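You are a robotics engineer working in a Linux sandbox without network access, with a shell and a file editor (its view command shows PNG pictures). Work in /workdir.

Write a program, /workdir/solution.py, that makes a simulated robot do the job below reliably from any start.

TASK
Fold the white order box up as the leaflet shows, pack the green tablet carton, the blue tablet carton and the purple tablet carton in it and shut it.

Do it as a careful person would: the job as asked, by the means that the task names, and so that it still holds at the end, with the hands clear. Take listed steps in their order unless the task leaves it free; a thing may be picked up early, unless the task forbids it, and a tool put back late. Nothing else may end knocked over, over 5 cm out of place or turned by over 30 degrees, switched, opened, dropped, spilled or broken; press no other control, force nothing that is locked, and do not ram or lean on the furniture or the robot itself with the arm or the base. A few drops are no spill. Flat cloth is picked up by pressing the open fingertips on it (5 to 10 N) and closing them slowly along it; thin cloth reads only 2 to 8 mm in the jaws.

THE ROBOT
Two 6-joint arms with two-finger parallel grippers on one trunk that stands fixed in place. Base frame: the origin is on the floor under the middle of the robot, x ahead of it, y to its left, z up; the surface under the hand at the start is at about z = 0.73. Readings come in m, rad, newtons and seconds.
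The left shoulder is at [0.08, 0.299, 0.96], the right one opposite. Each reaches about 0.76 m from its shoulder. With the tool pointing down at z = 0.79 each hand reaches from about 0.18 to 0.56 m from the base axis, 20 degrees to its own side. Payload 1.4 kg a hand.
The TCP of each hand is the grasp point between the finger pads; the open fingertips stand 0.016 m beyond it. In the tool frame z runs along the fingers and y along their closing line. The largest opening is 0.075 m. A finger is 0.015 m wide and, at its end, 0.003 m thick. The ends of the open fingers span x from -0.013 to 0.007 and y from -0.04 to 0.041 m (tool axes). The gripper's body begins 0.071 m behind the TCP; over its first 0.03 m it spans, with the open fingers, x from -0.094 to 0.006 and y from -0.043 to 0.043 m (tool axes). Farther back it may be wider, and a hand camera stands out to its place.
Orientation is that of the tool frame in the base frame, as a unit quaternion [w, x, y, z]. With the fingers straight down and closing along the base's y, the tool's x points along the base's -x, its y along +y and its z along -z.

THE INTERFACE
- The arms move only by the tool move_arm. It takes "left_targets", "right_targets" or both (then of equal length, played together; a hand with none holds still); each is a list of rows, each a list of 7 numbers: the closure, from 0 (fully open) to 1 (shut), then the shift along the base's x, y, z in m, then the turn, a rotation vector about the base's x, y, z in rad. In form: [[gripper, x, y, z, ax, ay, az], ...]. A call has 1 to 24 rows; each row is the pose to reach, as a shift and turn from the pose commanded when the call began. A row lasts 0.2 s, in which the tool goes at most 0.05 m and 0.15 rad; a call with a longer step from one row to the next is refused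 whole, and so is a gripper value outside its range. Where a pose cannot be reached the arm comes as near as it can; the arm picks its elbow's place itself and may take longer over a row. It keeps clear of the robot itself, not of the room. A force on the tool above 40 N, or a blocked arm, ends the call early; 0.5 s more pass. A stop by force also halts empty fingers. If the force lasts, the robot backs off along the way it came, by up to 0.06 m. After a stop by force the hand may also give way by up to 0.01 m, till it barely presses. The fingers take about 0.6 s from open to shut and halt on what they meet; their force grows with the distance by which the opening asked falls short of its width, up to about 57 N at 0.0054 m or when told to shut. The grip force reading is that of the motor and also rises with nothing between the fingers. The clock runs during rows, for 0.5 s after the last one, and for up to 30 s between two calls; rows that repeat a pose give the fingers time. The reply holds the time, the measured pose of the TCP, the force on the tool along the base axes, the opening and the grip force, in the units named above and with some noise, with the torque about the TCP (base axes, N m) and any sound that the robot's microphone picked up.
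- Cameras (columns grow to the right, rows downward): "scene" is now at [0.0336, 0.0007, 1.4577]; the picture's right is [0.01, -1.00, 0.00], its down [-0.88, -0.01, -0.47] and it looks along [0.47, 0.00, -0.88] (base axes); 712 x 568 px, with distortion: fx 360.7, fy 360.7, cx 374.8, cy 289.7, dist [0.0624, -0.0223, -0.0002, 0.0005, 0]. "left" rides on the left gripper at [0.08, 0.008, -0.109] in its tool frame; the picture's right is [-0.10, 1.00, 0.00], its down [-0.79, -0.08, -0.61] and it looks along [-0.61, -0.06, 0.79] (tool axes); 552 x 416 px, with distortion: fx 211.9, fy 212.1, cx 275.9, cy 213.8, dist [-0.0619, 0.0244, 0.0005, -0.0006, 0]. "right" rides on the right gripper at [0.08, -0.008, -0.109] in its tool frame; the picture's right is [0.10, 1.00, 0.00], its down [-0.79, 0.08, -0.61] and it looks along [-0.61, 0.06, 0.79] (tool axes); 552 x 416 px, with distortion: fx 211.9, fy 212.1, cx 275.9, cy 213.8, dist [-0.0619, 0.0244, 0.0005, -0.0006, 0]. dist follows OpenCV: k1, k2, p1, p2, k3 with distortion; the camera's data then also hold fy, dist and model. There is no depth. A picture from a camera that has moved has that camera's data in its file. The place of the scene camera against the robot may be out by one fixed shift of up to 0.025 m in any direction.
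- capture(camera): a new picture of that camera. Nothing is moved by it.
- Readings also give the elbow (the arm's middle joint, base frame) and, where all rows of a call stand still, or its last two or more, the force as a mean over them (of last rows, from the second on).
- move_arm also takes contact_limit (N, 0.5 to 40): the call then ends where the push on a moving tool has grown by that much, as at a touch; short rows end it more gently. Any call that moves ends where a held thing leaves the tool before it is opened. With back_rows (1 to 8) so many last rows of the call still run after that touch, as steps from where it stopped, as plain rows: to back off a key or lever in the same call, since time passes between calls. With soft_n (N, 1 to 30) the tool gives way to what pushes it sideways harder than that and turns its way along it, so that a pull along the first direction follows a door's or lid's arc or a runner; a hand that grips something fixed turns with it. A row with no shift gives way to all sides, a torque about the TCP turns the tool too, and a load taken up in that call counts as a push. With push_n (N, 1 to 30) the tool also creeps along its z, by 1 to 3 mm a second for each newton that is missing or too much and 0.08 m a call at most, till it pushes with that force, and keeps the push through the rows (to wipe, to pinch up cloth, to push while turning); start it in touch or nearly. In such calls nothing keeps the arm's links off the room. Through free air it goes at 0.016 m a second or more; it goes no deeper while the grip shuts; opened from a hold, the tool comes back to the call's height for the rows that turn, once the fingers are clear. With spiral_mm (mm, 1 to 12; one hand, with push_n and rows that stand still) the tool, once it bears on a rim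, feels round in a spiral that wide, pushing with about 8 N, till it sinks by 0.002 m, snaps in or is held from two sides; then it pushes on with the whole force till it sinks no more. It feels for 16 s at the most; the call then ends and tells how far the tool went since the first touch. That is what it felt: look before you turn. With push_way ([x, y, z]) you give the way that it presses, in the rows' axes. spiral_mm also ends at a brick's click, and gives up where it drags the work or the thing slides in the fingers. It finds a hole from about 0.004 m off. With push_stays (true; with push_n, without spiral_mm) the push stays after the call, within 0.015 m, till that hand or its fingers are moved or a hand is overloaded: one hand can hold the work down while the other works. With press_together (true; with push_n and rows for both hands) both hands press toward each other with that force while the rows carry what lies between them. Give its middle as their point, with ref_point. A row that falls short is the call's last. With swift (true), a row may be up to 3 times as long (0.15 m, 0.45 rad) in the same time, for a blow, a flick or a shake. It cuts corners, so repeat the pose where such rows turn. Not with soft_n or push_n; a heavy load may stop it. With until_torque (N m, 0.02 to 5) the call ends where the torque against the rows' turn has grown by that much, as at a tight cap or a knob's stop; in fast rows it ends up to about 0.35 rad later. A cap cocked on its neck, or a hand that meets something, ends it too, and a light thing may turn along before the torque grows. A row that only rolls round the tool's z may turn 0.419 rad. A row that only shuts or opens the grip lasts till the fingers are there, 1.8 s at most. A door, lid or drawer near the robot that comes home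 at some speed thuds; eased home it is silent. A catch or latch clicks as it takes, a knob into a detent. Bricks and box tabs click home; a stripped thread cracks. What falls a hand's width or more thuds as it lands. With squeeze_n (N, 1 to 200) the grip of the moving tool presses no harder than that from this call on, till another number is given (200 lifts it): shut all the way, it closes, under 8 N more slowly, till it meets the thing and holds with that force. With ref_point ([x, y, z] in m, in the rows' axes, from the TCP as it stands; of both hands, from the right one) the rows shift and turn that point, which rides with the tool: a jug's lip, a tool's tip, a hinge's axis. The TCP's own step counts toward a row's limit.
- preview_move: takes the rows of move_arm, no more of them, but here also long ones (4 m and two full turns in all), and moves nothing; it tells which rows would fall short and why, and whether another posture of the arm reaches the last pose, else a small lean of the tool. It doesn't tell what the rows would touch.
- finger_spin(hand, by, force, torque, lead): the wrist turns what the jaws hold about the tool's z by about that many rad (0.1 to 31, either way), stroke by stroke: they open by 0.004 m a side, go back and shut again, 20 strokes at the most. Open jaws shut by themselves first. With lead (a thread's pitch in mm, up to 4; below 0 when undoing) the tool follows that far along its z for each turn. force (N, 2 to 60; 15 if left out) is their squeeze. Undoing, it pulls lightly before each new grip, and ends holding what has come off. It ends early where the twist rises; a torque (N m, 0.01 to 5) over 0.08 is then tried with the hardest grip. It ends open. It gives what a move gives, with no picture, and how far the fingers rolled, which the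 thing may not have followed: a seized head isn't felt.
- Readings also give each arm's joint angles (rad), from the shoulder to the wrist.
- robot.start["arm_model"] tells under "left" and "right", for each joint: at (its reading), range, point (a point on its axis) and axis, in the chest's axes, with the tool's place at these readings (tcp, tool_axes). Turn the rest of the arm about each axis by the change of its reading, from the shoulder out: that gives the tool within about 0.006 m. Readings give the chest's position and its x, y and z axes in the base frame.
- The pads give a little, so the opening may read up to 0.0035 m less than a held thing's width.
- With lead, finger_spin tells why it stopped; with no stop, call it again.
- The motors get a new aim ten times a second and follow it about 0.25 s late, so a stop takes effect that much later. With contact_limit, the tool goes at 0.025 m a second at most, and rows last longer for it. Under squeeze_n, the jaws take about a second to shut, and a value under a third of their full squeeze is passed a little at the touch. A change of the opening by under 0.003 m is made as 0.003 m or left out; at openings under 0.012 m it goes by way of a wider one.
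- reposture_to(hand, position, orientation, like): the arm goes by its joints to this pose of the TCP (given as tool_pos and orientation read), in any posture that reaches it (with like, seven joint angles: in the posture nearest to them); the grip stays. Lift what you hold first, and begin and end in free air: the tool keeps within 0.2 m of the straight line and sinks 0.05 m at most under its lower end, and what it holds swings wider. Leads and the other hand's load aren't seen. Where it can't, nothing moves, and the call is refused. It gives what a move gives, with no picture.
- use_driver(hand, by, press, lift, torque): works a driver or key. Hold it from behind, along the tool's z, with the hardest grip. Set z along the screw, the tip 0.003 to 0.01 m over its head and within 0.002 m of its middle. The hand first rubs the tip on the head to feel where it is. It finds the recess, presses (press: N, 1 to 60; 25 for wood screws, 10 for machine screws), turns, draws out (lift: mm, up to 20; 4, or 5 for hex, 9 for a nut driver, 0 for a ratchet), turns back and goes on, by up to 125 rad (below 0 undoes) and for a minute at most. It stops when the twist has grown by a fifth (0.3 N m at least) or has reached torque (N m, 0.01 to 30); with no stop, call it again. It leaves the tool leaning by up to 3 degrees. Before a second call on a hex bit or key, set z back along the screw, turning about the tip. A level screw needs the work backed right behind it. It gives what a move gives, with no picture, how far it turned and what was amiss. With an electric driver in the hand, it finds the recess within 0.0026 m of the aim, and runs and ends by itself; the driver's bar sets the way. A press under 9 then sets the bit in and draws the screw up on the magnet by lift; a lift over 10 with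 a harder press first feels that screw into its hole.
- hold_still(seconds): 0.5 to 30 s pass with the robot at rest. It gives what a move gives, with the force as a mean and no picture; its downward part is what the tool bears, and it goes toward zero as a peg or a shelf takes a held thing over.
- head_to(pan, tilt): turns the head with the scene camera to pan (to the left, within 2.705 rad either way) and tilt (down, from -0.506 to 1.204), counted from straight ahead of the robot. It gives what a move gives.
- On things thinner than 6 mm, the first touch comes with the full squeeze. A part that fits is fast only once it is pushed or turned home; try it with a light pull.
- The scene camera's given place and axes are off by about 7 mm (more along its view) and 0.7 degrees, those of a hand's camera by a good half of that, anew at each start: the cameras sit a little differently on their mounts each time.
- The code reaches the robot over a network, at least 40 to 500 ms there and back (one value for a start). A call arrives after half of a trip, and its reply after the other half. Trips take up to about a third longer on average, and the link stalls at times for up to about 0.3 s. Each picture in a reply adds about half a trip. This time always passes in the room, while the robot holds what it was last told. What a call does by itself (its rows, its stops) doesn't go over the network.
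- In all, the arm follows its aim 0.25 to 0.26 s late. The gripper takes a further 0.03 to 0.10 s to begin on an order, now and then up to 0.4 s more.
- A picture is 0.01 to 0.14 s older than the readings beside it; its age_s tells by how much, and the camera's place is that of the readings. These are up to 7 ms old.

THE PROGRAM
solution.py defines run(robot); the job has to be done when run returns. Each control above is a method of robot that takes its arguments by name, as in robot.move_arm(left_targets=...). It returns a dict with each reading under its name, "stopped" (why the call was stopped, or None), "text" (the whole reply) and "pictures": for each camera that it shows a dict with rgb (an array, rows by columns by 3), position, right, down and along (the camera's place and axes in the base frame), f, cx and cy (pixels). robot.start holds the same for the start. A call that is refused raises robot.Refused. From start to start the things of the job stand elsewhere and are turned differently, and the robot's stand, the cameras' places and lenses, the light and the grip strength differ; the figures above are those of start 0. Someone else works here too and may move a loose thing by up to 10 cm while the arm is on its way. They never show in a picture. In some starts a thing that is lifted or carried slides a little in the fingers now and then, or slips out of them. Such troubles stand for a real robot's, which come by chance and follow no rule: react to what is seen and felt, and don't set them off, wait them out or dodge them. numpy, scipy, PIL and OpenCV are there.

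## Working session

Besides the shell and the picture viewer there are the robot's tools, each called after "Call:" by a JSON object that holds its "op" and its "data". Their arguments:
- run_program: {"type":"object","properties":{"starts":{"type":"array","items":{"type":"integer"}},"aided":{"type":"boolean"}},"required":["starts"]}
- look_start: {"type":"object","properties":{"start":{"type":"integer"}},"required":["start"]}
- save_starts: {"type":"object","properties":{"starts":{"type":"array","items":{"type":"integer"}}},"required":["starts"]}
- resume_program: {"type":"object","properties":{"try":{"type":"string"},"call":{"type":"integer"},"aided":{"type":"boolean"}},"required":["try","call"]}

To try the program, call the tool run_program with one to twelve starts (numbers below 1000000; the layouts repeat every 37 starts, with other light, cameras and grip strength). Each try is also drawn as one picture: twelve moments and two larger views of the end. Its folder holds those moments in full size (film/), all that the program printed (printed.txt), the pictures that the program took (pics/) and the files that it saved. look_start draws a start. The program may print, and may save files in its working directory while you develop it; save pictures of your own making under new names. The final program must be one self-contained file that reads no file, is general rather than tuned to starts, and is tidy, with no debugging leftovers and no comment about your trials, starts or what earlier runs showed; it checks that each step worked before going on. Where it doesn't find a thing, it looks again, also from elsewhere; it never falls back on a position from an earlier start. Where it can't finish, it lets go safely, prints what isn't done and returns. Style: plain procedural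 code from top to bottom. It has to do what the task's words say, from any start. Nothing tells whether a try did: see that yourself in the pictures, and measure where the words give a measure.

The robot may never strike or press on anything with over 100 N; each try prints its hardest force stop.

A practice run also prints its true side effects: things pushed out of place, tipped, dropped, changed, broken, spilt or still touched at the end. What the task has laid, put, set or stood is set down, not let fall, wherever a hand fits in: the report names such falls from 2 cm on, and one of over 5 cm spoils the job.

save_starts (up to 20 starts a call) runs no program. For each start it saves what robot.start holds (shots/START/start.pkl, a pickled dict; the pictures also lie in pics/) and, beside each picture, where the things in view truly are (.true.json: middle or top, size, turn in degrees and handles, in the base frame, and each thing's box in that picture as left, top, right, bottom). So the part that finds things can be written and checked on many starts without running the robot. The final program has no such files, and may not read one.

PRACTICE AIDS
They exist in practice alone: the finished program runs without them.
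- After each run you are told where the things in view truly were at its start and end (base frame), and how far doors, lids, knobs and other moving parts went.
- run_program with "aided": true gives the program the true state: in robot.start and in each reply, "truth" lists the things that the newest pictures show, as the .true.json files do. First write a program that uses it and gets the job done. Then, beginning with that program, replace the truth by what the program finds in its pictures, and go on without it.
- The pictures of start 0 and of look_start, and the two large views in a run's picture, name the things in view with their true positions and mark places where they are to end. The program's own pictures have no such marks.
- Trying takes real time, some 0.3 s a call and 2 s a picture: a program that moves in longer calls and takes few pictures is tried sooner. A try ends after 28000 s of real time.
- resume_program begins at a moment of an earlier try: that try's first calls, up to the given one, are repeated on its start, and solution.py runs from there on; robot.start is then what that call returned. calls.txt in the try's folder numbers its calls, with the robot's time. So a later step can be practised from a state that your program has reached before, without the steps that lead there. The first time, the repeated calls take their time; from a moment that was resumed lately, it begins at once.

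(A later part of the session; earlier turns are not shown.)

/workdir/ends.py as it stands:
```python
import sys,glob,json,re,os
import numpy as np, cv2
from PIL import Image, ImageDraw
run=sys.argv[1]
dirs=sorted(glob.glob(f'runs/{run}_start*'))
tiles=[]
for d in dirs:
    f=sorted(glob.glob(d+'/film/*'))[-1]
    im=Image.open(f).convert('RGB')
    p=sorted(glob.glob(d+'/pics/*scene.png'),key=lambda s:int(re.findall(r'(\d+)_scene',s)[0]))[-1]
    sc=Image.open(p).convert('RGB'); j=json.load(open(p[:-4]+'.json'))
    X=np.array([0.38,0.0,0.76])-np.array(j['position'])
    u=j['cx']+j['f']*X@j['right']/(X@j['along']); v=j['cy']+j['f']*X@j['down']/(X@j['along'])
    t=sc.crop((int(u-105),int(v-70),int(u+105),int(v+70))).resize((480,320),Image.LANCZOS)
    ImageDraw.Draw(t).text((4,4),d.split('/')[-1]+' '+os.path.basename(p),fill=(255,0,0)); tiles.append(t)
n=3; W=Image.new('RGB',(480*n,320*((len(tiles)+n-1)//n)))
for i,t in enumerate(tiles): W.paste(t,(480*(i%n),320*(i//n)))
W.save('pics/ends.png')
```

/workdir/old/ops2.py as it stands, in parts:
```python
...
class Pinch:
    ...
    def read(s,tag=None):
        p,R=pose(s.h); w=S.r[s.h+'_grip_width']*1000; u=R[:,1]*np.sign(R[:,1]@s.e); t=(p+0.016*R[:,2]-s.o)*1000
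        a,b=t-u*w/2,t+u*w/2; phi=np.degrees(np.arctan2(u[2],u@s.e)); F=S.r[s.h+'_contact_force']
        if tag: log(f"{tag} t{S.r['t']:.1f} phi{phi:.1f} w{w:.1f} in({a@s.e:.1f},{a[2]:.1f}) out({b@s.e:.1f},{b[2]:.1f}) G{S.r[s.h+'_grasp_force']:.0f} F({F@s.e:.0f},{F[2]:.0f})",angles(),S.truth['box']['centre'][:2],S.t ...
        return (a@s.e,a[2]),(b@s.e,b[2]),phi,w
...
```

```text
truly, at the end (base frame, m): white order box middle [0.374, 0.093, 0.731], turned 0.0 degrees; green tablet carton middle [0.377, 0.098, 0.741], turned -90.0 degrees; white order box inside top [0.374, 0.095, 0.733], turned 0.0 degrees; blue tablet carton middle [0.421, 0.1, 0.741], turned 88.0 degrees; purple tablet carton middle [0.326, 0.099, 0.741], turned -90.0 degrees; grooved post middle [0.393, -0.436, 0.794], turned -90.0 degrees; grooved post middle [0.393, -0.38, 0.794], turned -90.0 degrees; grooved post middle [0.393, -0.324, 0.794], turned -90.0 degrees; peg board middle [0.393, -0.38, 0.744], turned -90.0 degrees
truly, parts that move: white order box right back ear turns from 90 (shut) to 0 (open) degrees: 0 at the start, -27.9 to 167.2 on the way, 85.2 at the end; white order box left lid wing turns from 90 (shut) to 0 (open) degrees: 0 at the start, 0 to 167.2 on the way, 89.8 at the end; white order box lid flap turns from 90 (shut) to 0 (open) degrees: 0 at the start, 0 to 104.2 on the way, 81.8 at the end; white order box right lid wing turns from 90 (shut) to 0 (open) degrees: 0 at the start, 0 to 153.9 on the way, 87.4 at the end; white order box right side turns from 90 (shut) to 0 (open) degrees: 0 at the start, 0 to 146.5 on the way, 90 at the end; white order box lid turns from 90 (shut) to 0 (open) degrees: -0 at the start, -2.2 to 96 on the way, 96 at the end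; white order box left back ear turns from 90 (shut) to 0 (open) degrees: 0 at the start, -25.3 to 172 on the way, 90.2 at the end; white order box back wall turns from 90 (shut) to 0 (open) degrees: -0 at the start, -0.6 to 90.7 on the way, 87.1 at the end
The box is folded, packed and shut.

start 203: the program ran to its end; ended at 1277 s after 663 calls; force stops 0; side effects: none; picture: runs/094_start203/film.png
truly, at the start (base frame, m): white order box middle [0.412, -0.106, 0.731], turned -68.0 degrees; green tablet carton middle [0.33, 0.171, 0.738], turned 90.0 degrees; white order box inside top [0.414, -0.105, 0.733], turned -68.0 degrees; blue tablet carton middle [0.63, 0.114, 0.738], turned 70.0 degrees; purple tablet carton middle [0.575, -0.28, 0.738], turned -159.0 degrees; white order box right front ear middle [0.379, -0.235, 0.731], turned to -0.0 degrees (shut 90.0, open 0.0); white order box inner wall middle [0.297, -0.153, 0.731], turned to 0.0 degrees (shut 90.0, open 0.0); white order box wall top middle [0.318, -0.144, 0.731], turned to -0.0 degrees (shut 90.0, open 0.0); white order box front wall middle [0.34, -0.135, 0.731], turned to -0.0 degrees (shut 90.0, open 0.0); white order box right side middle [0.453, -0.205, 0.731], turned to 0.0 degrees (shut 90.0, open 0.0); white order box left front ear middle [0.298, -0.037, 0.731], turned to -0.0 degrees (shut 90.0, open 0.0); white order box right back ear middle [0.523, -0.176, 0.731], turned to 0.0 degrees (shut 90.0, open 0.0); white order box back wall middle [0.483, -0.077, 0.731], turned to -0.0 degrees (shut 90.0, open 0.0); white order box left side middle [0.371, -0.007, 0.731], turned to 0.0 degrees (shut 90.0, open 0.0); grooved post middle [0.443, -0.474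, 0.794], turned -90.0 degrees; white order box left back ear middle [0.442, 0.022, 0.731], turned to 0.0 degrees (shut 90.0, open 0.0)
truly, at the end (base frame, m): white order box middle [0.377, -0.036, 0.731], turned -171.0 degrees; green tablet carton middle [0.377, -0.039, 0.741], turned 97.0 degrees; white order box inside top [0.378, -0.038, 0.733], turned -171.0 degrees; blue tablet carton middle [0.327, -0.046, 0.741], turned 98.0 degrees; purple tablet carton middle [0.428, -0.039, 0.741], turned -82.0 degrees; grooved post middle [0.443, -0.53, 0.794], turned -90.0 degrees; grooved post middle [0.443, -0.474, 0.794], turned -90.0 degrees; grooved post middle [0.443, -0.586, 0.794], turned -90.0 degrees; peg board middle [0.443, -0.53, 0.744], turned -90.0 degrees
truly, parts that move: white order box right front ear turns from 90 (shut) to 0 (open) degrees: -0 at the start, -24.3 to 161.7 on the way, 89.5 at the end; white order box inner wall turns from 90 (shut) to 0 (open) degrees: 0 at the start, -1.6 to 111.7 on the way, 96 at the end; white order box wall top turns from 90 (shut) to 0 (open) degrees: -0 at the start, -0 to 98.3 on the way, 84.2 at the end; white order box front wall turns from 90 (shut) to 0 (open) degrees: -0 at the start, -0.3 to 90.6 on the way, 89.4 at the end; white order box right side turns from 90 (shut) to 0 (open) degrees: 0 at the start, 0 to 144.6 on the way, 89.8 at the end; white order box left front ear turns from 90 (shut) to 0 (open) degrees: -0 at the start, -24.7 to 172 on the way, 89.5 at the end; white order box right back ear turns from 90 (shut) to 0 (open) degrees: 0 at the start, -24.2 to 172 on the way, 90.3 at the end; white order box back wall turns from 90 (shut) to 0 (open) degrees: -0 at the start, -0.2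 to 90.7 on the way, 87.1 at the end
The box is folded, packed and shut.

start 204: the program ran to its end; ended at 1264 s after 690 calls; force stops 0; side effects: none; picture: runs/094_start204/film.png
truly, at the start (base frame, m): white order box middle [0.448, -0.062, 0.731], turned 109.0 degrees; green tablet carton middle [0.465, 0.147, 0.738], turned -99.0 degrees; white order box inside top [0.446, -0.062, 0.733], turned 109.0 degrees; blue tablet carton middle [0.281, 0.147, 0.738], turned -48.0 degrees; purple tablet carton middle [0.275, -0.293, 0.738], turned 58.0 degrees; white order box left lid wing middle [0.336, -0.203, 0.731], turned to 0.0 degrees (shut 90.0, open 0.0); white order box left back ear middle [0.411, -0.188, 0.731], turned to 0.0 degrees (shut 90.0, open 0.0); white order box lid middle [0.307, -0.11, 0.731], turned to -0.0 degrees (shut 90.0, open 0.0); white order box back wall middle [0.375, -0.087, 0.731], turned to -0.0 degrees (shut 90.0, open 0.0); white order box lid flap middle [0.243, -0.132, 0.731], turned to 0.0 degrees (shut 90.0, open 0.0); white order box left side middle [0.483, -0.163, 0.731], turned to 0.0 degrees (shut 90.0, open 0.0); white order box right lid wing middle [0.273, -0.02, 0.731], turned to 0.0 degrees (shut 90.0, open 0.0); white order box right back ear middle [0.341, 0.014, 0.731], turned to 0.0 degrees (shut 90.0, open 0.0); white order box left front ear middle [0.558, -0.137, 0.731], turned to -0.0 degrees (shut 90.0, open 0.0); white order box front wall middle [0.521, -0.037, 0.731], turned to -0.0 degrees (shut 90.0, open 0.0); white order box right side middle [0.413, 0.04, 0.731], turned to 0.0 degrees (shut 90.0, open 0.0)
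truly, at the end (base frame, m): white order box middle [0.378, -0.034, 0.731], turned 171.0 degrees; green tablet carton middle [0.374, -0.041, 0.741], turned 82.0 degrees; white order box inside top [0.377, -0.036, 0.733], turned 171.0 degrees; blue tablet carton middle [0.324, -0.033, 0.741], turned 81.0 degrees; purple tablet carton middle [0.423, -0.048, 0.741], turned 80.0 degrees; grooved post middle [0.343, -0.536, 0.794], turned -90.0 degrees; grooved post middle [0.343, -0.48, 0.794], turned -90.0 degrees; grooved post middle [0.343, -0.424, 0.794], turned -90.0 degrees; peg board middle [0.343, -0.48, 0.744], turned -90.0 degrees; battery middle [0.453, -0.535, 0.755], turned -90.0 degrees; battery middle [0.453, -0.473, 0.755], turned -90.0 degrees
truly, parts that move: white order box left lid wing turns from 90 (shut) to 0 (open) degrees: 0 at the start, 0 to 166.9 on the way, 92.2 at the end; white order box left back ear turns from 90 (shut) to 0 (open) degrees: 0 at the start, -28 to 160.9 on the way, 82.5 at the end; white order box lid turns from 90 (shut) to 0 (open) degrees: -0 at the start, -2.3 to 94.7 on the way, 94.7 at the end; white order box back wall turns from 90 (shut) to 0 (open) degrees: -0 at the start, -0.5 to 90.8 on the way, 87 at the end; white order box lid flap turns from 90 (shut) to 0 (open) degrees: 0 at the start, 0 to 111.3 on the way, 83.6 at the end; white order box left side turns from 90 (shut) to 0 (open) degrees: 0 at the start, 0 to 146.5 on the way, 89.8 at the end; white order box right lid wing turns from 90 (shut) to 0 (open) degrees: 0 at the start, 0 to 171.1 on the way, 89.8 at the end; white order box right back ear turns from 90 (shut) to 0 (open) degrees: 0 at the start, -27.9 to 166.9 on the way, 94.8 at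 the end
The box is folded, packed and shut.

start 205: the program ran to its end; ended at 1407 s after 806 calls; force stops 0; side effects: none; picture: runs/094_start205/film.png
truly, at the start (base frame, m): white order box middle [0.464, 0.116, 0.731], turned -59.0 degrees; green tablet carton middle [0.42, 0.323, 0.738], turned -42.0 degrees; white order box inside top [0.466, 0.117, 0.733], turned -59.0 degrees; blue tablet carton middle [0.719, 0.342, 0.738], turned 117.0 degrees; purple tablet carton middle [0.468, -0.101, 0.738], turned 124.0 degrees; white order box inner wall middle [0.358, 0.052, 0.731], turned to -0.0 degrees (shut 90.0, open 0.0); white order box left front ear middle [0.341, 0.167, 0.731], turned to -0.0 degrees (shut 90.0, open 0.0); white order box left side middle [0.409, 0.208, 0.731], turned to 0.0 degrees (shut 90.0, open 0.0); white order box wall top middle [0.378, 0.064, 0.731], turned to -0.0 degrees (shut 90.0, open 0.0); white order box front wall middle [0.398, 0.076, 0.731], turned to -0.0 degrees (shut 90.0, open 0.0); white order box left back ear middle [0.474, 0.248, 0.731], turned to 0.0 degrees (shut 90.0, open 0.0); white order box right front ear middle [0.452, -0.016, 0.731], turned to -0.0 degrees (shut 90.0, open 0.0); white order box left lid wing middle [0.544, 0.278, 0.731], turned to 0.0 degrees (shut 90.0, open 0.0); white order box right side middle [0.52, 0.025, 0.731], turned to 0.0 degrees (shut 90.0, open 0.0); white order box back wall middle [0.53, 0.157, 0.731], turned to -0.0 degrees (shut 90.0, open 0.0); white order box lid middle [0.592, 0.194, 0.731], turned to -0.0 degrees (shut 90.0, open 0.0)
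truly, at the end (base frame, m): white order box middle [0.414, 0.08, 0.731], turned -3.0 degrees; green tablet carton middle [0.412, 0.082, 0.741], turned -92.0 degrees; white order box inside top [0.414, 0.082, 0.733], turned -3.0 degrees; blue tablet carton middle [0.365, 0.088, 0.741], turned 86.0 degrees; purple tablet carton middle [0.466, 0.085, 0.741], turned 86.0 degrees
truly, parts that move: white order box inner wall turns from 90 (shut) to 0 (open) degrees: -0 at the start, -1.9 to 109.1 on the way, 94.2 at the end; white order box left front ear turns from 90 (shut) to 0 (open) degrees: -0 at the start, -24.2 to 170.3 on the way, 89.5 at the end; white order box left side turns from 90 (shut) to 0 (open) degrees: 0 at the start, 0 to 144.6 on the way, 90.1 at the end; white order box wall top turns from 90 (shut) to 0 (open) degrees: -0 at the start, -0 to 98.5 on the way, 85.5 at the end; white order box front wall turns from 90 (shut) to 0 (open) degrees: -0 at the start, -0.3 to 90.1 on the way, 89.3 at the end; white order box left back ear turns from 90 (shut) to 0 (open) degrees: 0 at the start, -24.1 to 172 on the way, 90.2 at the end; white order box right front ear turns from 90 (shut) to 0 (open) degrees: -0 at the start, -20.1 to 172 on the way, 89.5 at the end; white order box left lid wing turns from 90 (shut) to 0 (open) degrees: 0 at the start, 0 to 170.3 on the way, 89.9 at the end
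The box is folded, packed and shut.

start 206: the program ran to its end; ended at 1150 s after 674 calls; force stops 0; side effects: none; picture: runs/094_start206/film.png
truly, at the start (base frame, m): white order box middle [0.461, -0.092, 0.731], turned -115.0 degrees; green tablet carton middle [0.355, 0.124, 0.738], turned 163.0 degrees; white order box inside top [0.462, -0.093, 0.733], turned -115.0 degrees; blue tablet carton middle [0.621, 0.14, 0.738], turned 153.0 degrees; purple tablet carton middle [0.482, -0.347, 0.738], turned 0.0 degrees; white order box right front ear middle [0.345, -0.157, 0.731], turned to -0.0 degrees (shut 90.0, open 0.0); white order box right side middle [0.416, -0.19, 0.731], turned to 0.0 degrees (shut 90.0, open 0.0); white order box front wall middle [0.391, -0.06, 0.731], turned to -0.0 degrees (shut 90.0, open 0.0); white order box wall top middle [0.369, -0.05, 0.731], turned to -0.0 degrees (shut 90.0, open 0.0); white order box inner wall middle [0.348, -0.04, 0.731], turned to 0.0 degrees (shut 90.0, open 0.0); white order box left front ear middle [0.434, 0.038, 0.731], turned to -0.0 degrees (shut 90.0, open 0.0); white order box right back ear middle [0.486, -0.221, 0.731], turned to 0.0 degrees (shut 90.0, open 0.0); white order box back wall middle [0.531, -0.124, 0.731], turned to -0.0 degrees (shut 90.0, open 0.0); white order box right lid wing middle [0.559, -0.243, 0.731], turned to 0.0 degrees (shut 90.0, open 0.0); white order box left side middle [0.506, 0.005, 0.731], turned to 0.0 degrees (shut 90.0, open 0.0); white order box lid middle [0.597, -0.154, 0.731], turned to -0.0 degrees (shut 90.0, open 0.0)
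truly, at the end (base frame, m): white order box middle [0.372, 0.079, 0.731], turned 6.0 degrees; green tablet carton middle [0.374, 0.084, 0.741], turned 97.0 degrees; white order box inside top [0.371, 0.081, 0.733], turned 6.0 degrees; blue tablet carton middle [0.424, 0.085, 0.741], turned -84.0 degrees; purple tablet carton middle [0.325, 0.076, 0.741], turned 96.0 degrees; grooved post middle [0.443, -0.53, 0.794], turned -90.0 degrees; grooved post middle [0.443, -0.474, 0.794], turned -90.0 degrees; grooved post middle [0.443, -0.586, 0.794], turned -90.0 degrees; peg board middle [0.443, -0.53, 0.744], turned -90.0 degrees
truly, parts that move: white order box right front ear turns from 90 (shut) to 0 (open) degrees: -0 at the start, -27.9 to 171.2 on the way, 89.5 at the end; white order box right side turns from 90 (shut) to 0 (open) degrees: 0 at the start, 0 to 146.3 on the way, 89.8 at the end; white order box front wall turns from 90 (shut) to 0 (open) degrees: -0 at the start, -0.3 to 89.9 on the way, 89.3 at the end; white order box wall top turns from 90 (shut) to 0 (open) degrees: -0 at the start, -0 to 98.1 on the way, 84.3 at the end; white order box inner wall turns from 90 (shut) to 0 (open) degrees: 0 at the start, -1.4 to 110.2 on the way, 94.7 at the end; white order box left front ear turns from 90 (shut) to 0 (open) degrees: -0 at the start, -24.9 to 172 on the way, 89.5 at the end; white order box right back ear turns from 90 (shut) to 0 (open) degrees: 0 at the start, -27.9 to 172 on the way, 88.1 at the end; white order box back wall turns from 90 (shut) to 0 (open) degrees: -0 at the start, -0.2 to 90.7 on the way, 87 at the end
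The box is folded, packed and shut.

start 207: the program ran to its end; ended at 1424 s after 707 calls; force stops 0; side effects: none; picture: runs/094_start207/film.png
truly, at the start (base frame, m): white order box middle [0.382, -0.039, 0.731], turned -112.0 degrees; green tablet carton middle [0.273, 0.157, 0.738], turned 73.0 degrees; white order box inside top [0.383, -0.039, 0.733], turned -112.0 degrees; blue tablet carton middle [0.565, 0.172, 0.738], turned 173.0 degrees; purple tablet carton middle [0.349, -0.284, 0.738], turned -91.0 degrees; white order box right side middle [0.342, -0.138, 0.731], turned to 0.0 degrees (shut 90.0, open 0.0); white order box right back ear middle [0.414, -0.166, 0.731], turned to 0.0 degrees (shut 90.0, open 0.0); white order box left front ear middle [0.348, 0.09, 0.731], turned to -0.0 degrees (shut 90.0, open 0.0); white order box right front ear middle [0.269, -0.109, 0.731], turned to -0.0 degrees (shut 90.0, open 0.0); white order box left side middle [0.421, 0.061, 0.731], turned to 0.0 degrees (shut 90.0, open 0.0); white order box right lid wing middle [0.487, -0.184, 0.731], turned to 0.0 degrees (shut 90.0, open 0.0); white order box back wall middle [0.454, -0.067, 0.731], turned to -0.0 degrees (shut 90.0, open 0.0); white order box front wall middle [0.31, -0.01, 0.731], turned to -0.0 degrees (shut 90.0, open 0.0); white order box wall top middle [0.288, -0.002, 0.731], turned to -0.0 degrees (shut 90.0, open 0.0); white order box lid middle [0.521, -0.094, 0.731], turned to -0.0 degrees (shut 90.0, open 0.0); white order box left back ear middle [0.492, 0.033, 0.731], turned to 0.0 degrees (shut 90.0, open 0.0)
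truly, at the end (base frame, m): white order box middle [0.368, -0.044, 0.731], turned 176.0 degrees; green tablet carton middle [0.366, -0.049, 0.741], turned -96.0 degrees; white order box inside top [0.368, -0.046, 0.733], turned 176.0 degrees; blue tablet carton middle [0.315, -0.044, 0.741], turned 85.0 degrees; purple tablet carton middle [0.415, -0.059, 0.741], turned 84.0 degrees; grooved post middle [0.393, -0.53, 0.794], turned -90.0 degrees; grooved post middle [0.393, -0.474, 0.794], turned -90.0 degrees; grooved post middle [0.393, -0.586, 0.794], turned -90.0 degrees; peg board middle [0.393, -0.53, 0.744], turned -90.0 degrees; battery middle [0.503, -0.523, 0.755], turned -90.0 degrees
truly, parts that move: white order box right side turns from 90 (shut) to 0 (open) degrees: 0 at the start, 0 to 144.1 on the way, 89.7 at the end; white order box right back ear turns from 90 (shut) to 0 (open) degrees: 0 at the start, -22.8 to 172 on the way, 92.8 at the end; white order box left front ear turns from 90 (shut) to 0 (open) degrees: -0 at the start, -25.3 to 172 on the way, 89.5 at the end; white order box right front ear turns from 90 (shut) to 0 (open) degrees: -0 at the start, -22.8 to 172 on the way, 89.5 at the end; white order box left side turns from 90 (shut) to 0 (open) degrees: 0 at the start, 0 to 145 on the way, 89.8 at the end; white order box right lid wing turns from 90 (shut) to 0 (open) degrees: 0 at the start, 0 to 171.9 on the way, 90.1 at the end; white order box back wall turns from 90 (shut) to 0 (open) degrees: -0 at the start, -0.4 to 90.7 on the way, 87 at the end; white order box front wall turns from 90 (shut) to 0 (open) degrees: -0 at the start, -0.2 to 90.4 on the way, 89.3 at the end
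The box is folded, packed and shut.
```

```bash
cd /workdir && python3 ends.py 094
```

```text
(no output)
```

View /workdir/pics/ends.png

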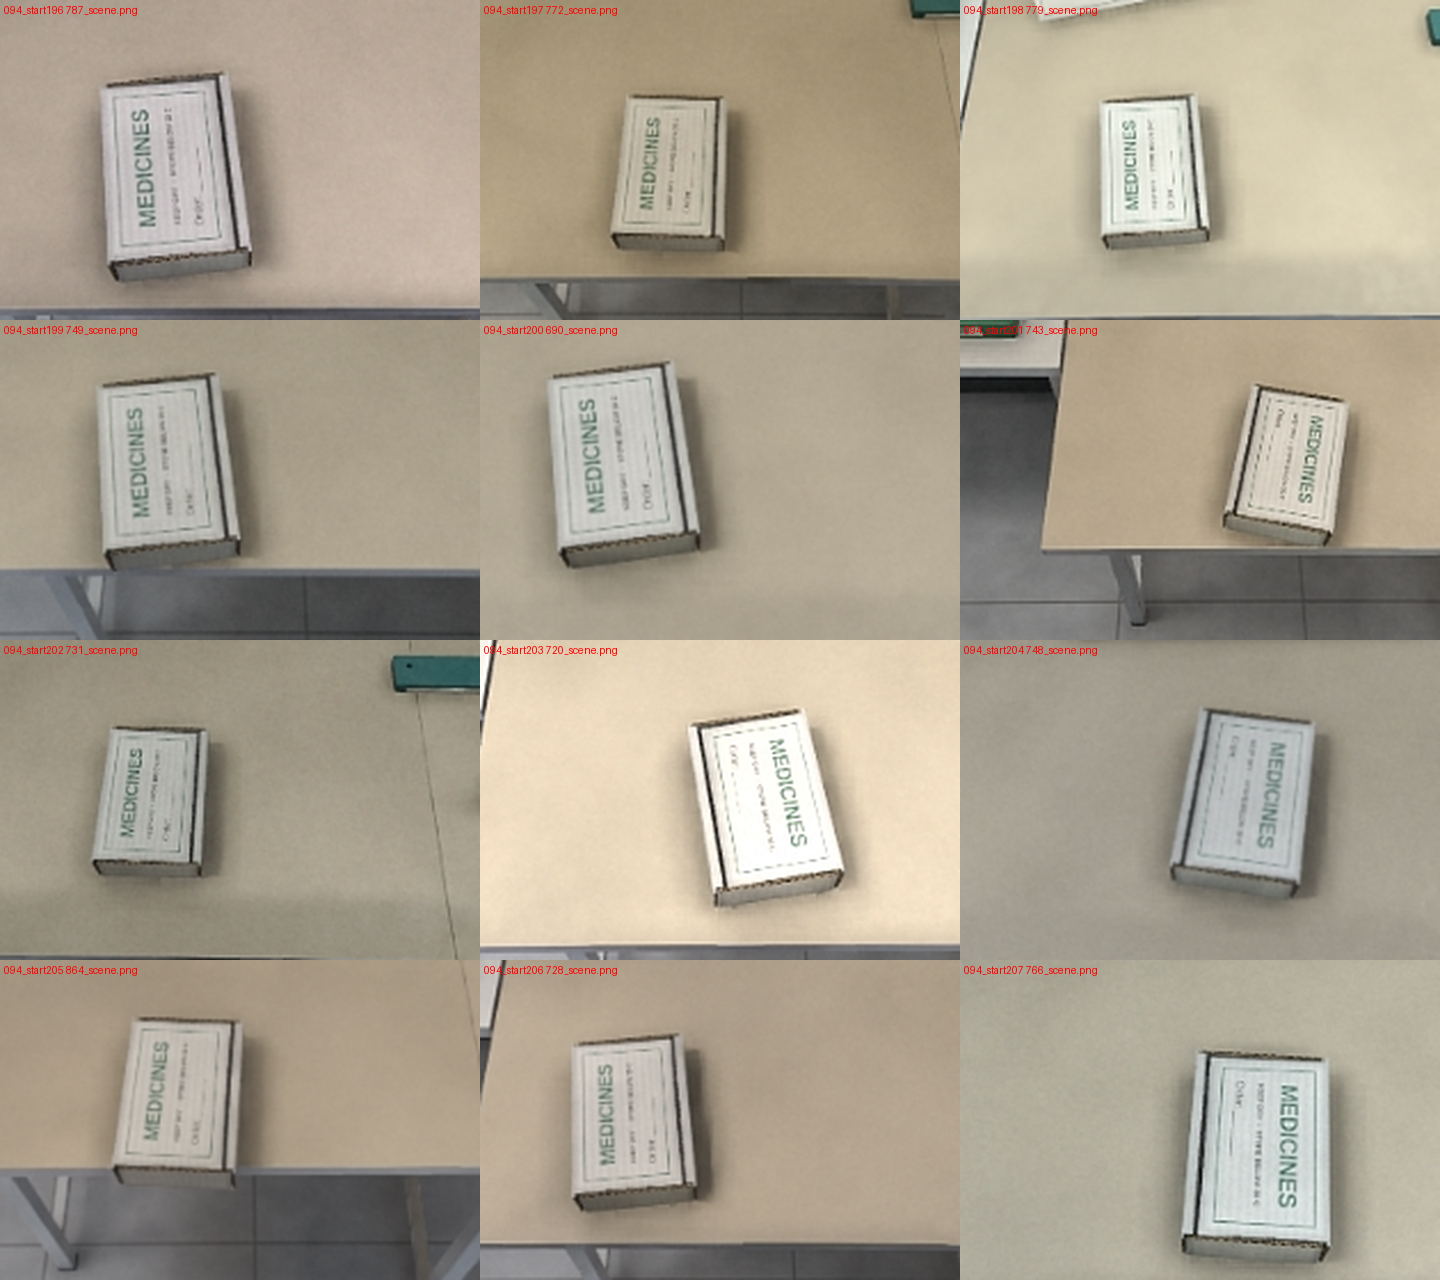

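```bash
cd /workdir && python3 - <<'EOF'
import ast,tokenize,io
s=open('solution.py').read()
out=[]
for t in tokenize.generate_tokens(io.StringIO(s).readline):
    if t.type==tokenize.COMMENT: out.append((t.start[0],t.string))
for n in ast.walk(ast.parse(s)):
    if isinstance(n,(ast.FunctionDef,ast.ClassDef)):
        d=ast.get_docstring(n)
        out.append((n.lineno,n.name+': '+(' '.join(d.split()) if d else '-')))
print('\n'.join(f'{l} {x}' for l,x in sorted(out)))
EOF
grep -nE "open\(|print\(|sleep|imwrite|\.save\(" solution.py
```

```text
12 # everything that the program knows at the moment
18 Stuck: The job can't go on; the text says what isn't done.
22 Halted: A move ended before its last waypoint.
26 Moved: A thing isn't where it was, so the plan has to be made anew.
30 sind: -
34 cosd: -
38 dot: -
42 turn: -
46 turn_vector: -
50 about: -
54 wrap: -
58 other: -
62 # ---------------------------------------------------------------- the arms
66 # from the wrist to the TCP, tool axes
72 # How far each joint usually stays behind its command through sag, and through friction.
74 # an arm that stays farther behind its command counts as blocked
75 # jaw openings are in mm
78 joints_for: The six joint angles that put the TCP at p, R (any number of poses at once).
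96 pose_for: The TCP's position, axes and Jacobian at the joint angles q.
113 give: How far the soft joints yield when the tool pushes with the load (force and torque).
118 joint_margin: -
122 spheres: Centres and radii of spheres that cover the fingers (the first six), the hand and the forearm.
141 gap: -
146 read_pose: -
151 read_joints: -
155 joint_error: How far the joints truly are from their readings, as far as the pictures have told.
160 # For all the errors of the joints, the TCP is read right at a middling pose, but for a little droop.
164 trim: -
168 true_pose: The TCP's position, axes and Jacobian when the joints read q.
174 pose: -
178 opening: -
182 waypoint: The tool's point `at` is to be at `point` and to push with `force` there.
188 changed: -
192 forget_aim: -
198 steps_between: -
204 step_count: -
209 lag: How far the joints stay behind their commands through sag and friction.
214 guess_command: The robot has set the hand's commanded pose itself, to about the guess.
222 command_for: The pose to ask for so that the soft joints bring the tool to w and push as w says.
233 learn_lag: After a free move: from how far the joints stayed behind, update their sag and friction, and the pose commanded.
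248 rows_for: The poses to ask for on the way through the waypoints; each knows the waypoints that are still to come.
259 go: Lead a hand through the waypoints; `free` says that it touches nothing and may fall short on the way.
268 # a row that falls short is the call's last
277 # Card that only lay between the open jaws has slid on: both hands take up their work again.
293 wait: -
298 settle: Take out what the joints' friction left of the last free move.
306 raised: -
310 come_down: A free move that ends close over something: the last stretch is slow, so that a touch is soft.
317 # ---------------------------------------------------------------- the box's shape
319 mirrored: -
323 symmetric: -
334 # Each panel on the flat blank (mm; x to the box's right, y toward the lid):
335 # what it hangs on, a point of its crease, the way from the crease into it, and its outline.
356 # One Kalman filter holds the box (x, y, turn and the 14 fold angles), the error of the scene camera
357 # and, for each arm, the lasting and the momentary errors of its joints.
363 angle: -
367 expect: Replace what the filter holds at index by a new guess.
375 loosen: The box may have slid by about so much.
380 apart: How far two places (x, y, turn) differ, a turn counting as its way at 0.1 m.
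385 on_box: The point that lies x, y mm from the middle of the box's floor and z mm over the table.
390 panel_frames: For each panel, the turn and the shift that take the flat blank to where it is.
402 panel_corners: -
407 cut_edge_points: Points along all cut edges of the blank: panel number, x, y and the outward direction.
427 inside: -
435 ray_hits: For each panel, where the rays from the eye to the points meet it: 1 at the point, inf if missed.
449 # ---------------------------------------------------------------- pictures
451 project: -
461 sample: -
466 nudged: -
471 develop: A picture as brightness, warmth of colour and a mask of what the dark robot doesn't hide.
483 # The outline of a fingertip as its hand's camera sees it: a point (mm; y from the pad outward)
484 # and a direction out of the finger, in tool axes.
491 mount_shift: Where the camera truly sits on the hand (read at p, R), from where its pictures show the open fingertips.
504 picture: A new picture, placed as well as is known, and how the filter's state moves that camera.
524 visible: -
529 ground_grid: -
534 add_whiteness: Rate each pixel from 0 (as warm as the table, or dark) to 1 (as neutral as the card).
553 edge_places: -
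558 contour: The cut edges as the view would show them: pixel, direction across and how much each counts.
581 edge_strength: How much the picture looks like each edge at each offset across it.
593 agreement: For each edge point, its weight and how well the picture bears it out.
599 fit: Pull the box and the camera (17 + 6 numbers) from the guess onto the edges in the picture.
624 search: The poses near the expected one at which the box's outline covers the white on the table, the best first.
650 scan: The box with one fold set to the value that the picture bears out best.
657 believe: Take a fit into the filter; gives the view with its camera put right.
669 refit: Fit the box from a guess, trying each fold in `unsure` all through its range.
678 look: Update the box from a picture; `unsure` names folds with the range in which each may lie. Gives the view, or None if the box isn't seen within the reach and the turns of where it was expected.
702 # ---------------------------------------------------------------- the cartons in a picture
704 # The colours of the cartons' bands, the table and the box's inside against the white of a label (logs of red, green and blue).
708 # half the width (mm) and the height of a carton's top
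711 tone: A colour with most of its brightness taken out.
716 carton_pattern: How the carton shows on the plane of its top (half band, half label, with its sides), and which part counts.
728 in_box_frame: A place (x, y, turn) as seen from the box, in mm and degrees.
733 over_box: -
738 match_carton: How well, and where near the centre (x, y, turn), the picture shows the carton.
760 band_shows: Whether a band of the carton's colour lies at the place, with its label beside it and an end either way.
773 locate: How well the carton shows in that shape within a reach and a swing of the place (x, y, turn), and where.
780 find_carton: The carton's place (x, y, turn) within a reach and a swing of the given one, or None; notes if it stands on its side.
783 # A carton that shows poorly may have tumbled.
791 # ---------------------------------------------------------------- the table and what stands on it
796 # how tall a thing is taken to be if no table shows behind it
799 cell_of: -
803 look_up: The value of a map of the table (or of the room over it) at the points.
809 hull: -
813 grown: -
817 covered_by: -
824 carton_corners: -
828 survey: Map from a picture how far each place is from the table's edge, and from what may stand on the table. With an earlier map, that one is added to: wherever either picture shows the table behind a place, nothing stands there.
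865 carton_distance: How far the points are from the nearest carton that lies on the table.
874 # ---------------------------------------------------------------- getting about
878 # comfort, counted like a joint's distance from its limit in rad
881 tool_axes: -
887 from_plate: How far spheres keep from the plate that the arms stand on.
892 comfort: The least room that the joints and the arm have along each of many paths (rows of poses).
905 # Under a hard press, a light push to the side comes out right only across the arm's plane.
913 ease: The comfort of the hands' paths, laid out round the origin, when moved to each of the places (x, y, turn).
927 box_points: Points all over the box's panels.
934 joint_route: The TCP's poses on the way through the stops, which are joint angles.
940 travel: Bring a free hand to the goal by the lowest route that keeps clear of everything.
942 lifted: -
948 room_on: -
968 at_rest: -
972 rest: -
978 let_go: After a halt: set a held carton down, open the jaws and draw the hand back along its fingers.
993 let_go_of_all: -
1000 side_views: Pictures of the table from the scene camera and then from the hands, one after the other.
1011 find_box: Look for the box all over the table.
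1021 see_box: Look at the box with a hand's camera; a poor view will do once the box has been found in place from elsewhere.
1031 approach: Bring a hand near the box and make sure that the box is still there.
1040 crease_frame: A vertical plane across a crease: its origin, the way outward, and the way to the hand's camera.
1046 straddle: The jaws across a crease, with one fingertip (1 outer, -1 inner) r mm outward and z mm over the table. A positive tilt leans the hand inward. The force (outward, up) acts on that fingertip, or at `bears` between the two; the jaws are told to shut by `squeeze` mm more than they can.
1059 fingertip: Where one fingertip is in a crease's plane (mm outward, mm up).
1066 grip: Shut the jaws at the waypoint and tell how far apart they stay.
1073 # ---------------------------------------------------------------- dragging a thing with a fingertip
1075 leaning_axes: The hand's axes for pressing on the points; it leans the more the farther they are.
1083 drag_ease: How well the hand presses on each of the points, or on one point with each of the axes R.
1089 over_point: -
1093 drag: Press the shut fingers on the first point and draw what lies under them through the others.
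1098 # Where the arm is stiff it has to press harder, or the pull would swing the fingertips up.
1109 # ---------------------------------------------------------------- bringing the box to where a job can be done
1112 # the point by which the flat blank is dragged
1115 wall_grip: -
1119 grip_outline: -
1123 from_here: A planned row of places, made to begin where the box truly is.
1128 slide_box: Take the box by a standing wall, which sets that wall upright, and slide it through the places.
1148 drag_box: -
1157 spread_out: Points given for the box at the origin, with the box at each of the places.
1162 from_edge: How much farther from the table's edge the box would lie at each place than it has to.
1168 lying_ease: How well the box would lie at each place: on the table and clear of other things.
1176 way: One way of doing a job: what to call, the hands' paths round the box, and about how the box has to be turned.
1181 way_ease: -
1188 lack: -
1192 first_leg: The first leg of the cheapest trip to a place where one of the ways is open. Gives how to hold the box and the places to lead it through, or None if it had best stay.
1248 bring: Give the best of the ways if the box lies well for it; else move the box one leg on and raise Moved.
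1266 keep_trying: Repeat a step until it tells that its job is done.
1279 work_through: Do each of the jobs that the ways stand for, until it is seen to be done.
1281 step: -
1294 # ---------------------------------------------------------------- folding a flap with one hand
1296 # Card springs back, so each fold is taken further than it is to stay, and some are held there.
1297 # crease, way outward, width (mm), the angle to fold it to, seconds to hold it, the least angle that it has to keep
1309 flap_frame: -
1314 over_flap: -
1318 flap_outline: -
1324 flap_ways: -
1329 pinch_flap: One stroke: the inner finger holds the card down while the outer one takes the flap's edge up. Tells whether the flap came high enough to be folded right over.
1378 fold_flap: -
1399 # ---------------------------------------------------------------- the ears
1401 ear_name: -
1405 ear_pose: One fingertip is the pivot on the flat card while the other is behind the ear (end: 1 back, which: 1 right).
1417 ear_ways: -
1424 fold_ear: -
1447 upright_ways: Sweeping the ears leaves the sides leaning outward; a grip on each sets it upright again.
1453 # ---------------------------------------------------------------- the front, with one hand holding the floor down
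1458 hold_path: The way of the holding hand from the back onto the floor; its camera is at that side (1 right).
1465 hold_down: Set the shut fingers down along the path that path_at gives for the box, and leave them pressing.
1476 front_frame: -
1480 raise_pose: The jaws round the standing hem, `back` mm from its foot, with the front wall folded by so much.
1487 # The outer fingertip pushes the front wall nearly upright (further, and it would push the ears in). The inner
1488 # one then rolls the hem (wall top and inner wall) over the ears, and the jaws pinch it down.
1489 # outer fingertip (r, z), tilt, jaws, where the force bears, the force (outward, up)
1499 tuck_path: -
1504 follow: Go through the waypoints one by one, each time adding what the soft arm lacked before. Each is gone to up to `tries` times while the hand is off it. Gives how far off the last one it stays.
1521 raise_front: Crease the front wall by lifting it by its hem.
1535 seat_tabs: Squeeze the double wall shut, then ease the grip while pushing down, so that the pads drag the tabs home.
1550 tuck_front: Roll the hem over the ears and work the double wall until its two tabs click into their slots.
1553 # A hem that has been bent out of shape slips off the inner fingertip, so further tries go further in.
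1561 # else the jaws hold the inner wall edge to edge
1570 front_ways: -
1578 fold_front: -
1595 # ---------------------------------------------------------------- the lid, with one hand holding the box down
1598 # The lid's fold and the flap's bend, the push and the pinch, and where the two fingertips are on lid and flap:
1599 # bending the flap in while its edge is high over the front wall, the same with its edge on that wall, and going in.
1607 lid_fold: -
1611 weigh_path: The way of the holding hand over the front wall onto the middle carton.
1618 stop_path: The way of the holding hand onto the top of the front wall.
1624 wing_pose: The jaws round a standing wing (1 right), with the back wall folded by so much.
1631 on_lid: The point `far` mm along the lid's outside and `off` mm from it, in the plane across the back wall's foot. `fold` is the angle of lid and back wall together; the wall goes first.
1641 on_flap: -
1646 lid_frame: -
1650 against: -
1654 scoop_pose: The open jaws round the lid's ridge, the outer fingertip behind the lid.
1660 ridge_pose: One fingertip pushes behind the lid's ridge, `far` mm along it, and the other `deep` mm down the flap.
1664 # the back wall gives way a little
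1669 press_pose: -
1673 has_sprung: -
1677 lid_outline: -
1688 lid_ways: -
1693 lift_lid: Crease the back wall by lifting the lid by one wing, so that a finger fits under it.
1708 hold_front_wall: Set the holding fingertips on the front wall; where they slip off it, try a little more to the other side.
1725 swing_lid: Swing the lid over from where it lies, and bring the holding hand to the front wall.
1743 # With the lid kept down from above, rather than from behind, the box stays put while the holder moves on.
1751 swing_lid_again: A lid that has sprung open folds too soon and sets its wings on the ears, so it is pushed close to its hinge.
1767 steer_flap: Bend the flap in while the lid comes down; tells whether it went down inside the front wall.
1778 tuck_lid: Swing the lid over, steer its flap into the box and press it home.
1797 cartons_show: Whether the blue or the purple band shows where the box is.
1809 shut_box: Tuck the lid in, take the hands off and tell whether it stays shut: if it springs open, the cartons show.
1825 # ---------------------------------------------------------------- handling the cartons
1827 # about where both hands can work on the box
1831 carton_grip: -
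1835 carton_outline: -
1839 grip_ease: For each place, how well the hand takes a carton there, and the facing for that.
1845 take_from_memory: Where a carton lies; it is looked for if that isn't known. From here on it no longer counts as being in the way.
1861 place_inside: -
1865 lies_on_another: Whether a carton reaches over a packed one, as it may after slipping from the jaws.
1871 lies_inside: -
1876 lay_flat: Tip a carton that stands on its side toward where there is more room; gives about where it lies then.
1890 see_carton: Bring the hand to the goal near a carton and find the carton from there, lying flat.
1906 free_table: How far a carton at each of the places would be from the table's edge, the box and other things.
1914 table_places: -
1918 draw_nearer: Drag a carton that no hand can grip to where one can, or else a part of the way.
1933 # the map overstates what stands about, so it may be grazed
1936 # another try, another hand pose
1949 pick_up: -
1965 carry: Take the held carton to the goal waypoint by the lowest route that keeps clear of everything.
1990 lower: Lower the held carton at `above`, and at last to the place z mm over the table; tells whether it got there.
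1999 release: -
2004 set_down: -
2010 out_of_the_way: How far places are from where the blank lies and where it will be turned about.
2015 park: Move a carton one step toward a spot where it isn't in the way of the folding; tells whether it may stay.
2040 put_inside: Lay the held carton in its place in the box; tells whether that could be done.
2042 # coming down here, no finger lands on the middle carton
2060 pack: Move a carton one step toward its place in the box; tells whether it is seen to lie there.
2069 # The middle one goes in first: put in later, it would push its neighbours under the lid's wings.
2089 for_each_carton: -
2094 # ---------------------------------------------------------------- the job
2096 wake: -
2113 get_bearings: Find the box, the cartons and the free table, with all three cameras agreeing on where they are.
2131 run: -
2143:        print('The box is folded, packed and shut.')
2149:        print(f'Not finished: {trouble}. The box is not shut and holds {len(S.packed)} of the 3 cartons.')
```

```bash
cd /workdir && sed -n '/^def wake/,$p' solution.py
```

```text
def wake(robot):
    S.robot, S.reply = robot, robot.start
    S.mean, S.cov = np.zeros(47), np.zeros((47, 47))
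    S.done, S.tried, S.packed, S.cartons, S.drawn_with = set(), set(), set(), {}, {name: [] for name in BANDS}
    S.clicks, S.tucks, S.sprung, S.confirmed, S.on_its_side = 0, 0, (0, 0), False, False
    S.room, S.footing = np.ones((2, 2, 2)), np.ones((2, 2))
    expect(slice(0, 3), [0.4, 0, 0], [0.3, 0.3, 180])
    expect(SCENE, 0, [0.012] * 3 + [0.009] * 3)
    S.sent, S.aim, S.last_q, S.heading, S.lag, S.lag_cov, S.mount, S.mount_score, S.mount_looks = ({} for _ in range(9))
    for hand in HANDS:
        expect(slice(ARM[hand].start, ARM[hand].start + 6), 0, [0.007, 0.008, 0.012, 0.045, 0.03, 0.05])
        S.aim[hand], S.heading[hand] = waypoint(UP, DOWN, min(opening(hand), OPEN)), np.zeros(6)
        S.lag[hand], S.lag_cov[hand] = USUAL_LAG, np.eye(18) * 0.004 ** 2
        guess_command(hand, read_pose(hand), 1.5)
        S.mount_score[hand], S.mount_looks[hand] = np.zeros(len(MOUNT_SHIFTS)), 0


def get_bearings():
    """Find the box, the cartons and the free table, with all three cameras agreeing on where they are."""
    rest(*HANDS)
    S.reply = S.robot.head_to(pan=0, tilt=1.05)
    for calibrated in (False, True):
        view = look(picture('scene')) if calibrated else None
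        view = view or find_box()
        places = {name: find_carton(view, name, np.array([0.45, 0, 0]), 0.5) for name in BANDS}
        S.cartons = {name: place for name, place in places.items() if place is not None}
        survey(view)
        for hand in HANDS * (not calibrated):
            points = np.array([on_box(S.mean[BOX], 0, y, 20) for y in (-30, 20, 70, 120)])
            travel(hand, over_point(hand, points[drag_ease(hand, points).argmax()]))
            look(picture(hand))
            rest(hand)
    return True


def run(robot):
    wake(robot)
    try:
        keep_trying(get_bearings, 3, "the table couldn't be looked over")
        for_each_carton(park)
        work_through(flap_ways('right side', 'left side'), 'sides')
        work_through(ear_ways(), 'ears')
        work_through(flap_ways('wall top') + upright_ways(), 'hem and the sides')
        work_through(front_ways(), 'front wall')
        work_through(flap_ways('right lid wing', 'left lid wing', 'lid flap'), "lid's wings and flap")
        for_each_carton(pack)
        keep_trying(shut_box, 20, "the lid didn't stay shut")
        print('The box is folded, packed and shut.')
    except (Stuck, robot.Refused) as trouble:
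        let_go_of_all()
        for hand in HANDS:
            with suppress(Halted):
                rest(hand)
        print(f'Not finished: {trouble}. The box is not shut and holds {len(S.packed)} of the 3 cartons.')
```

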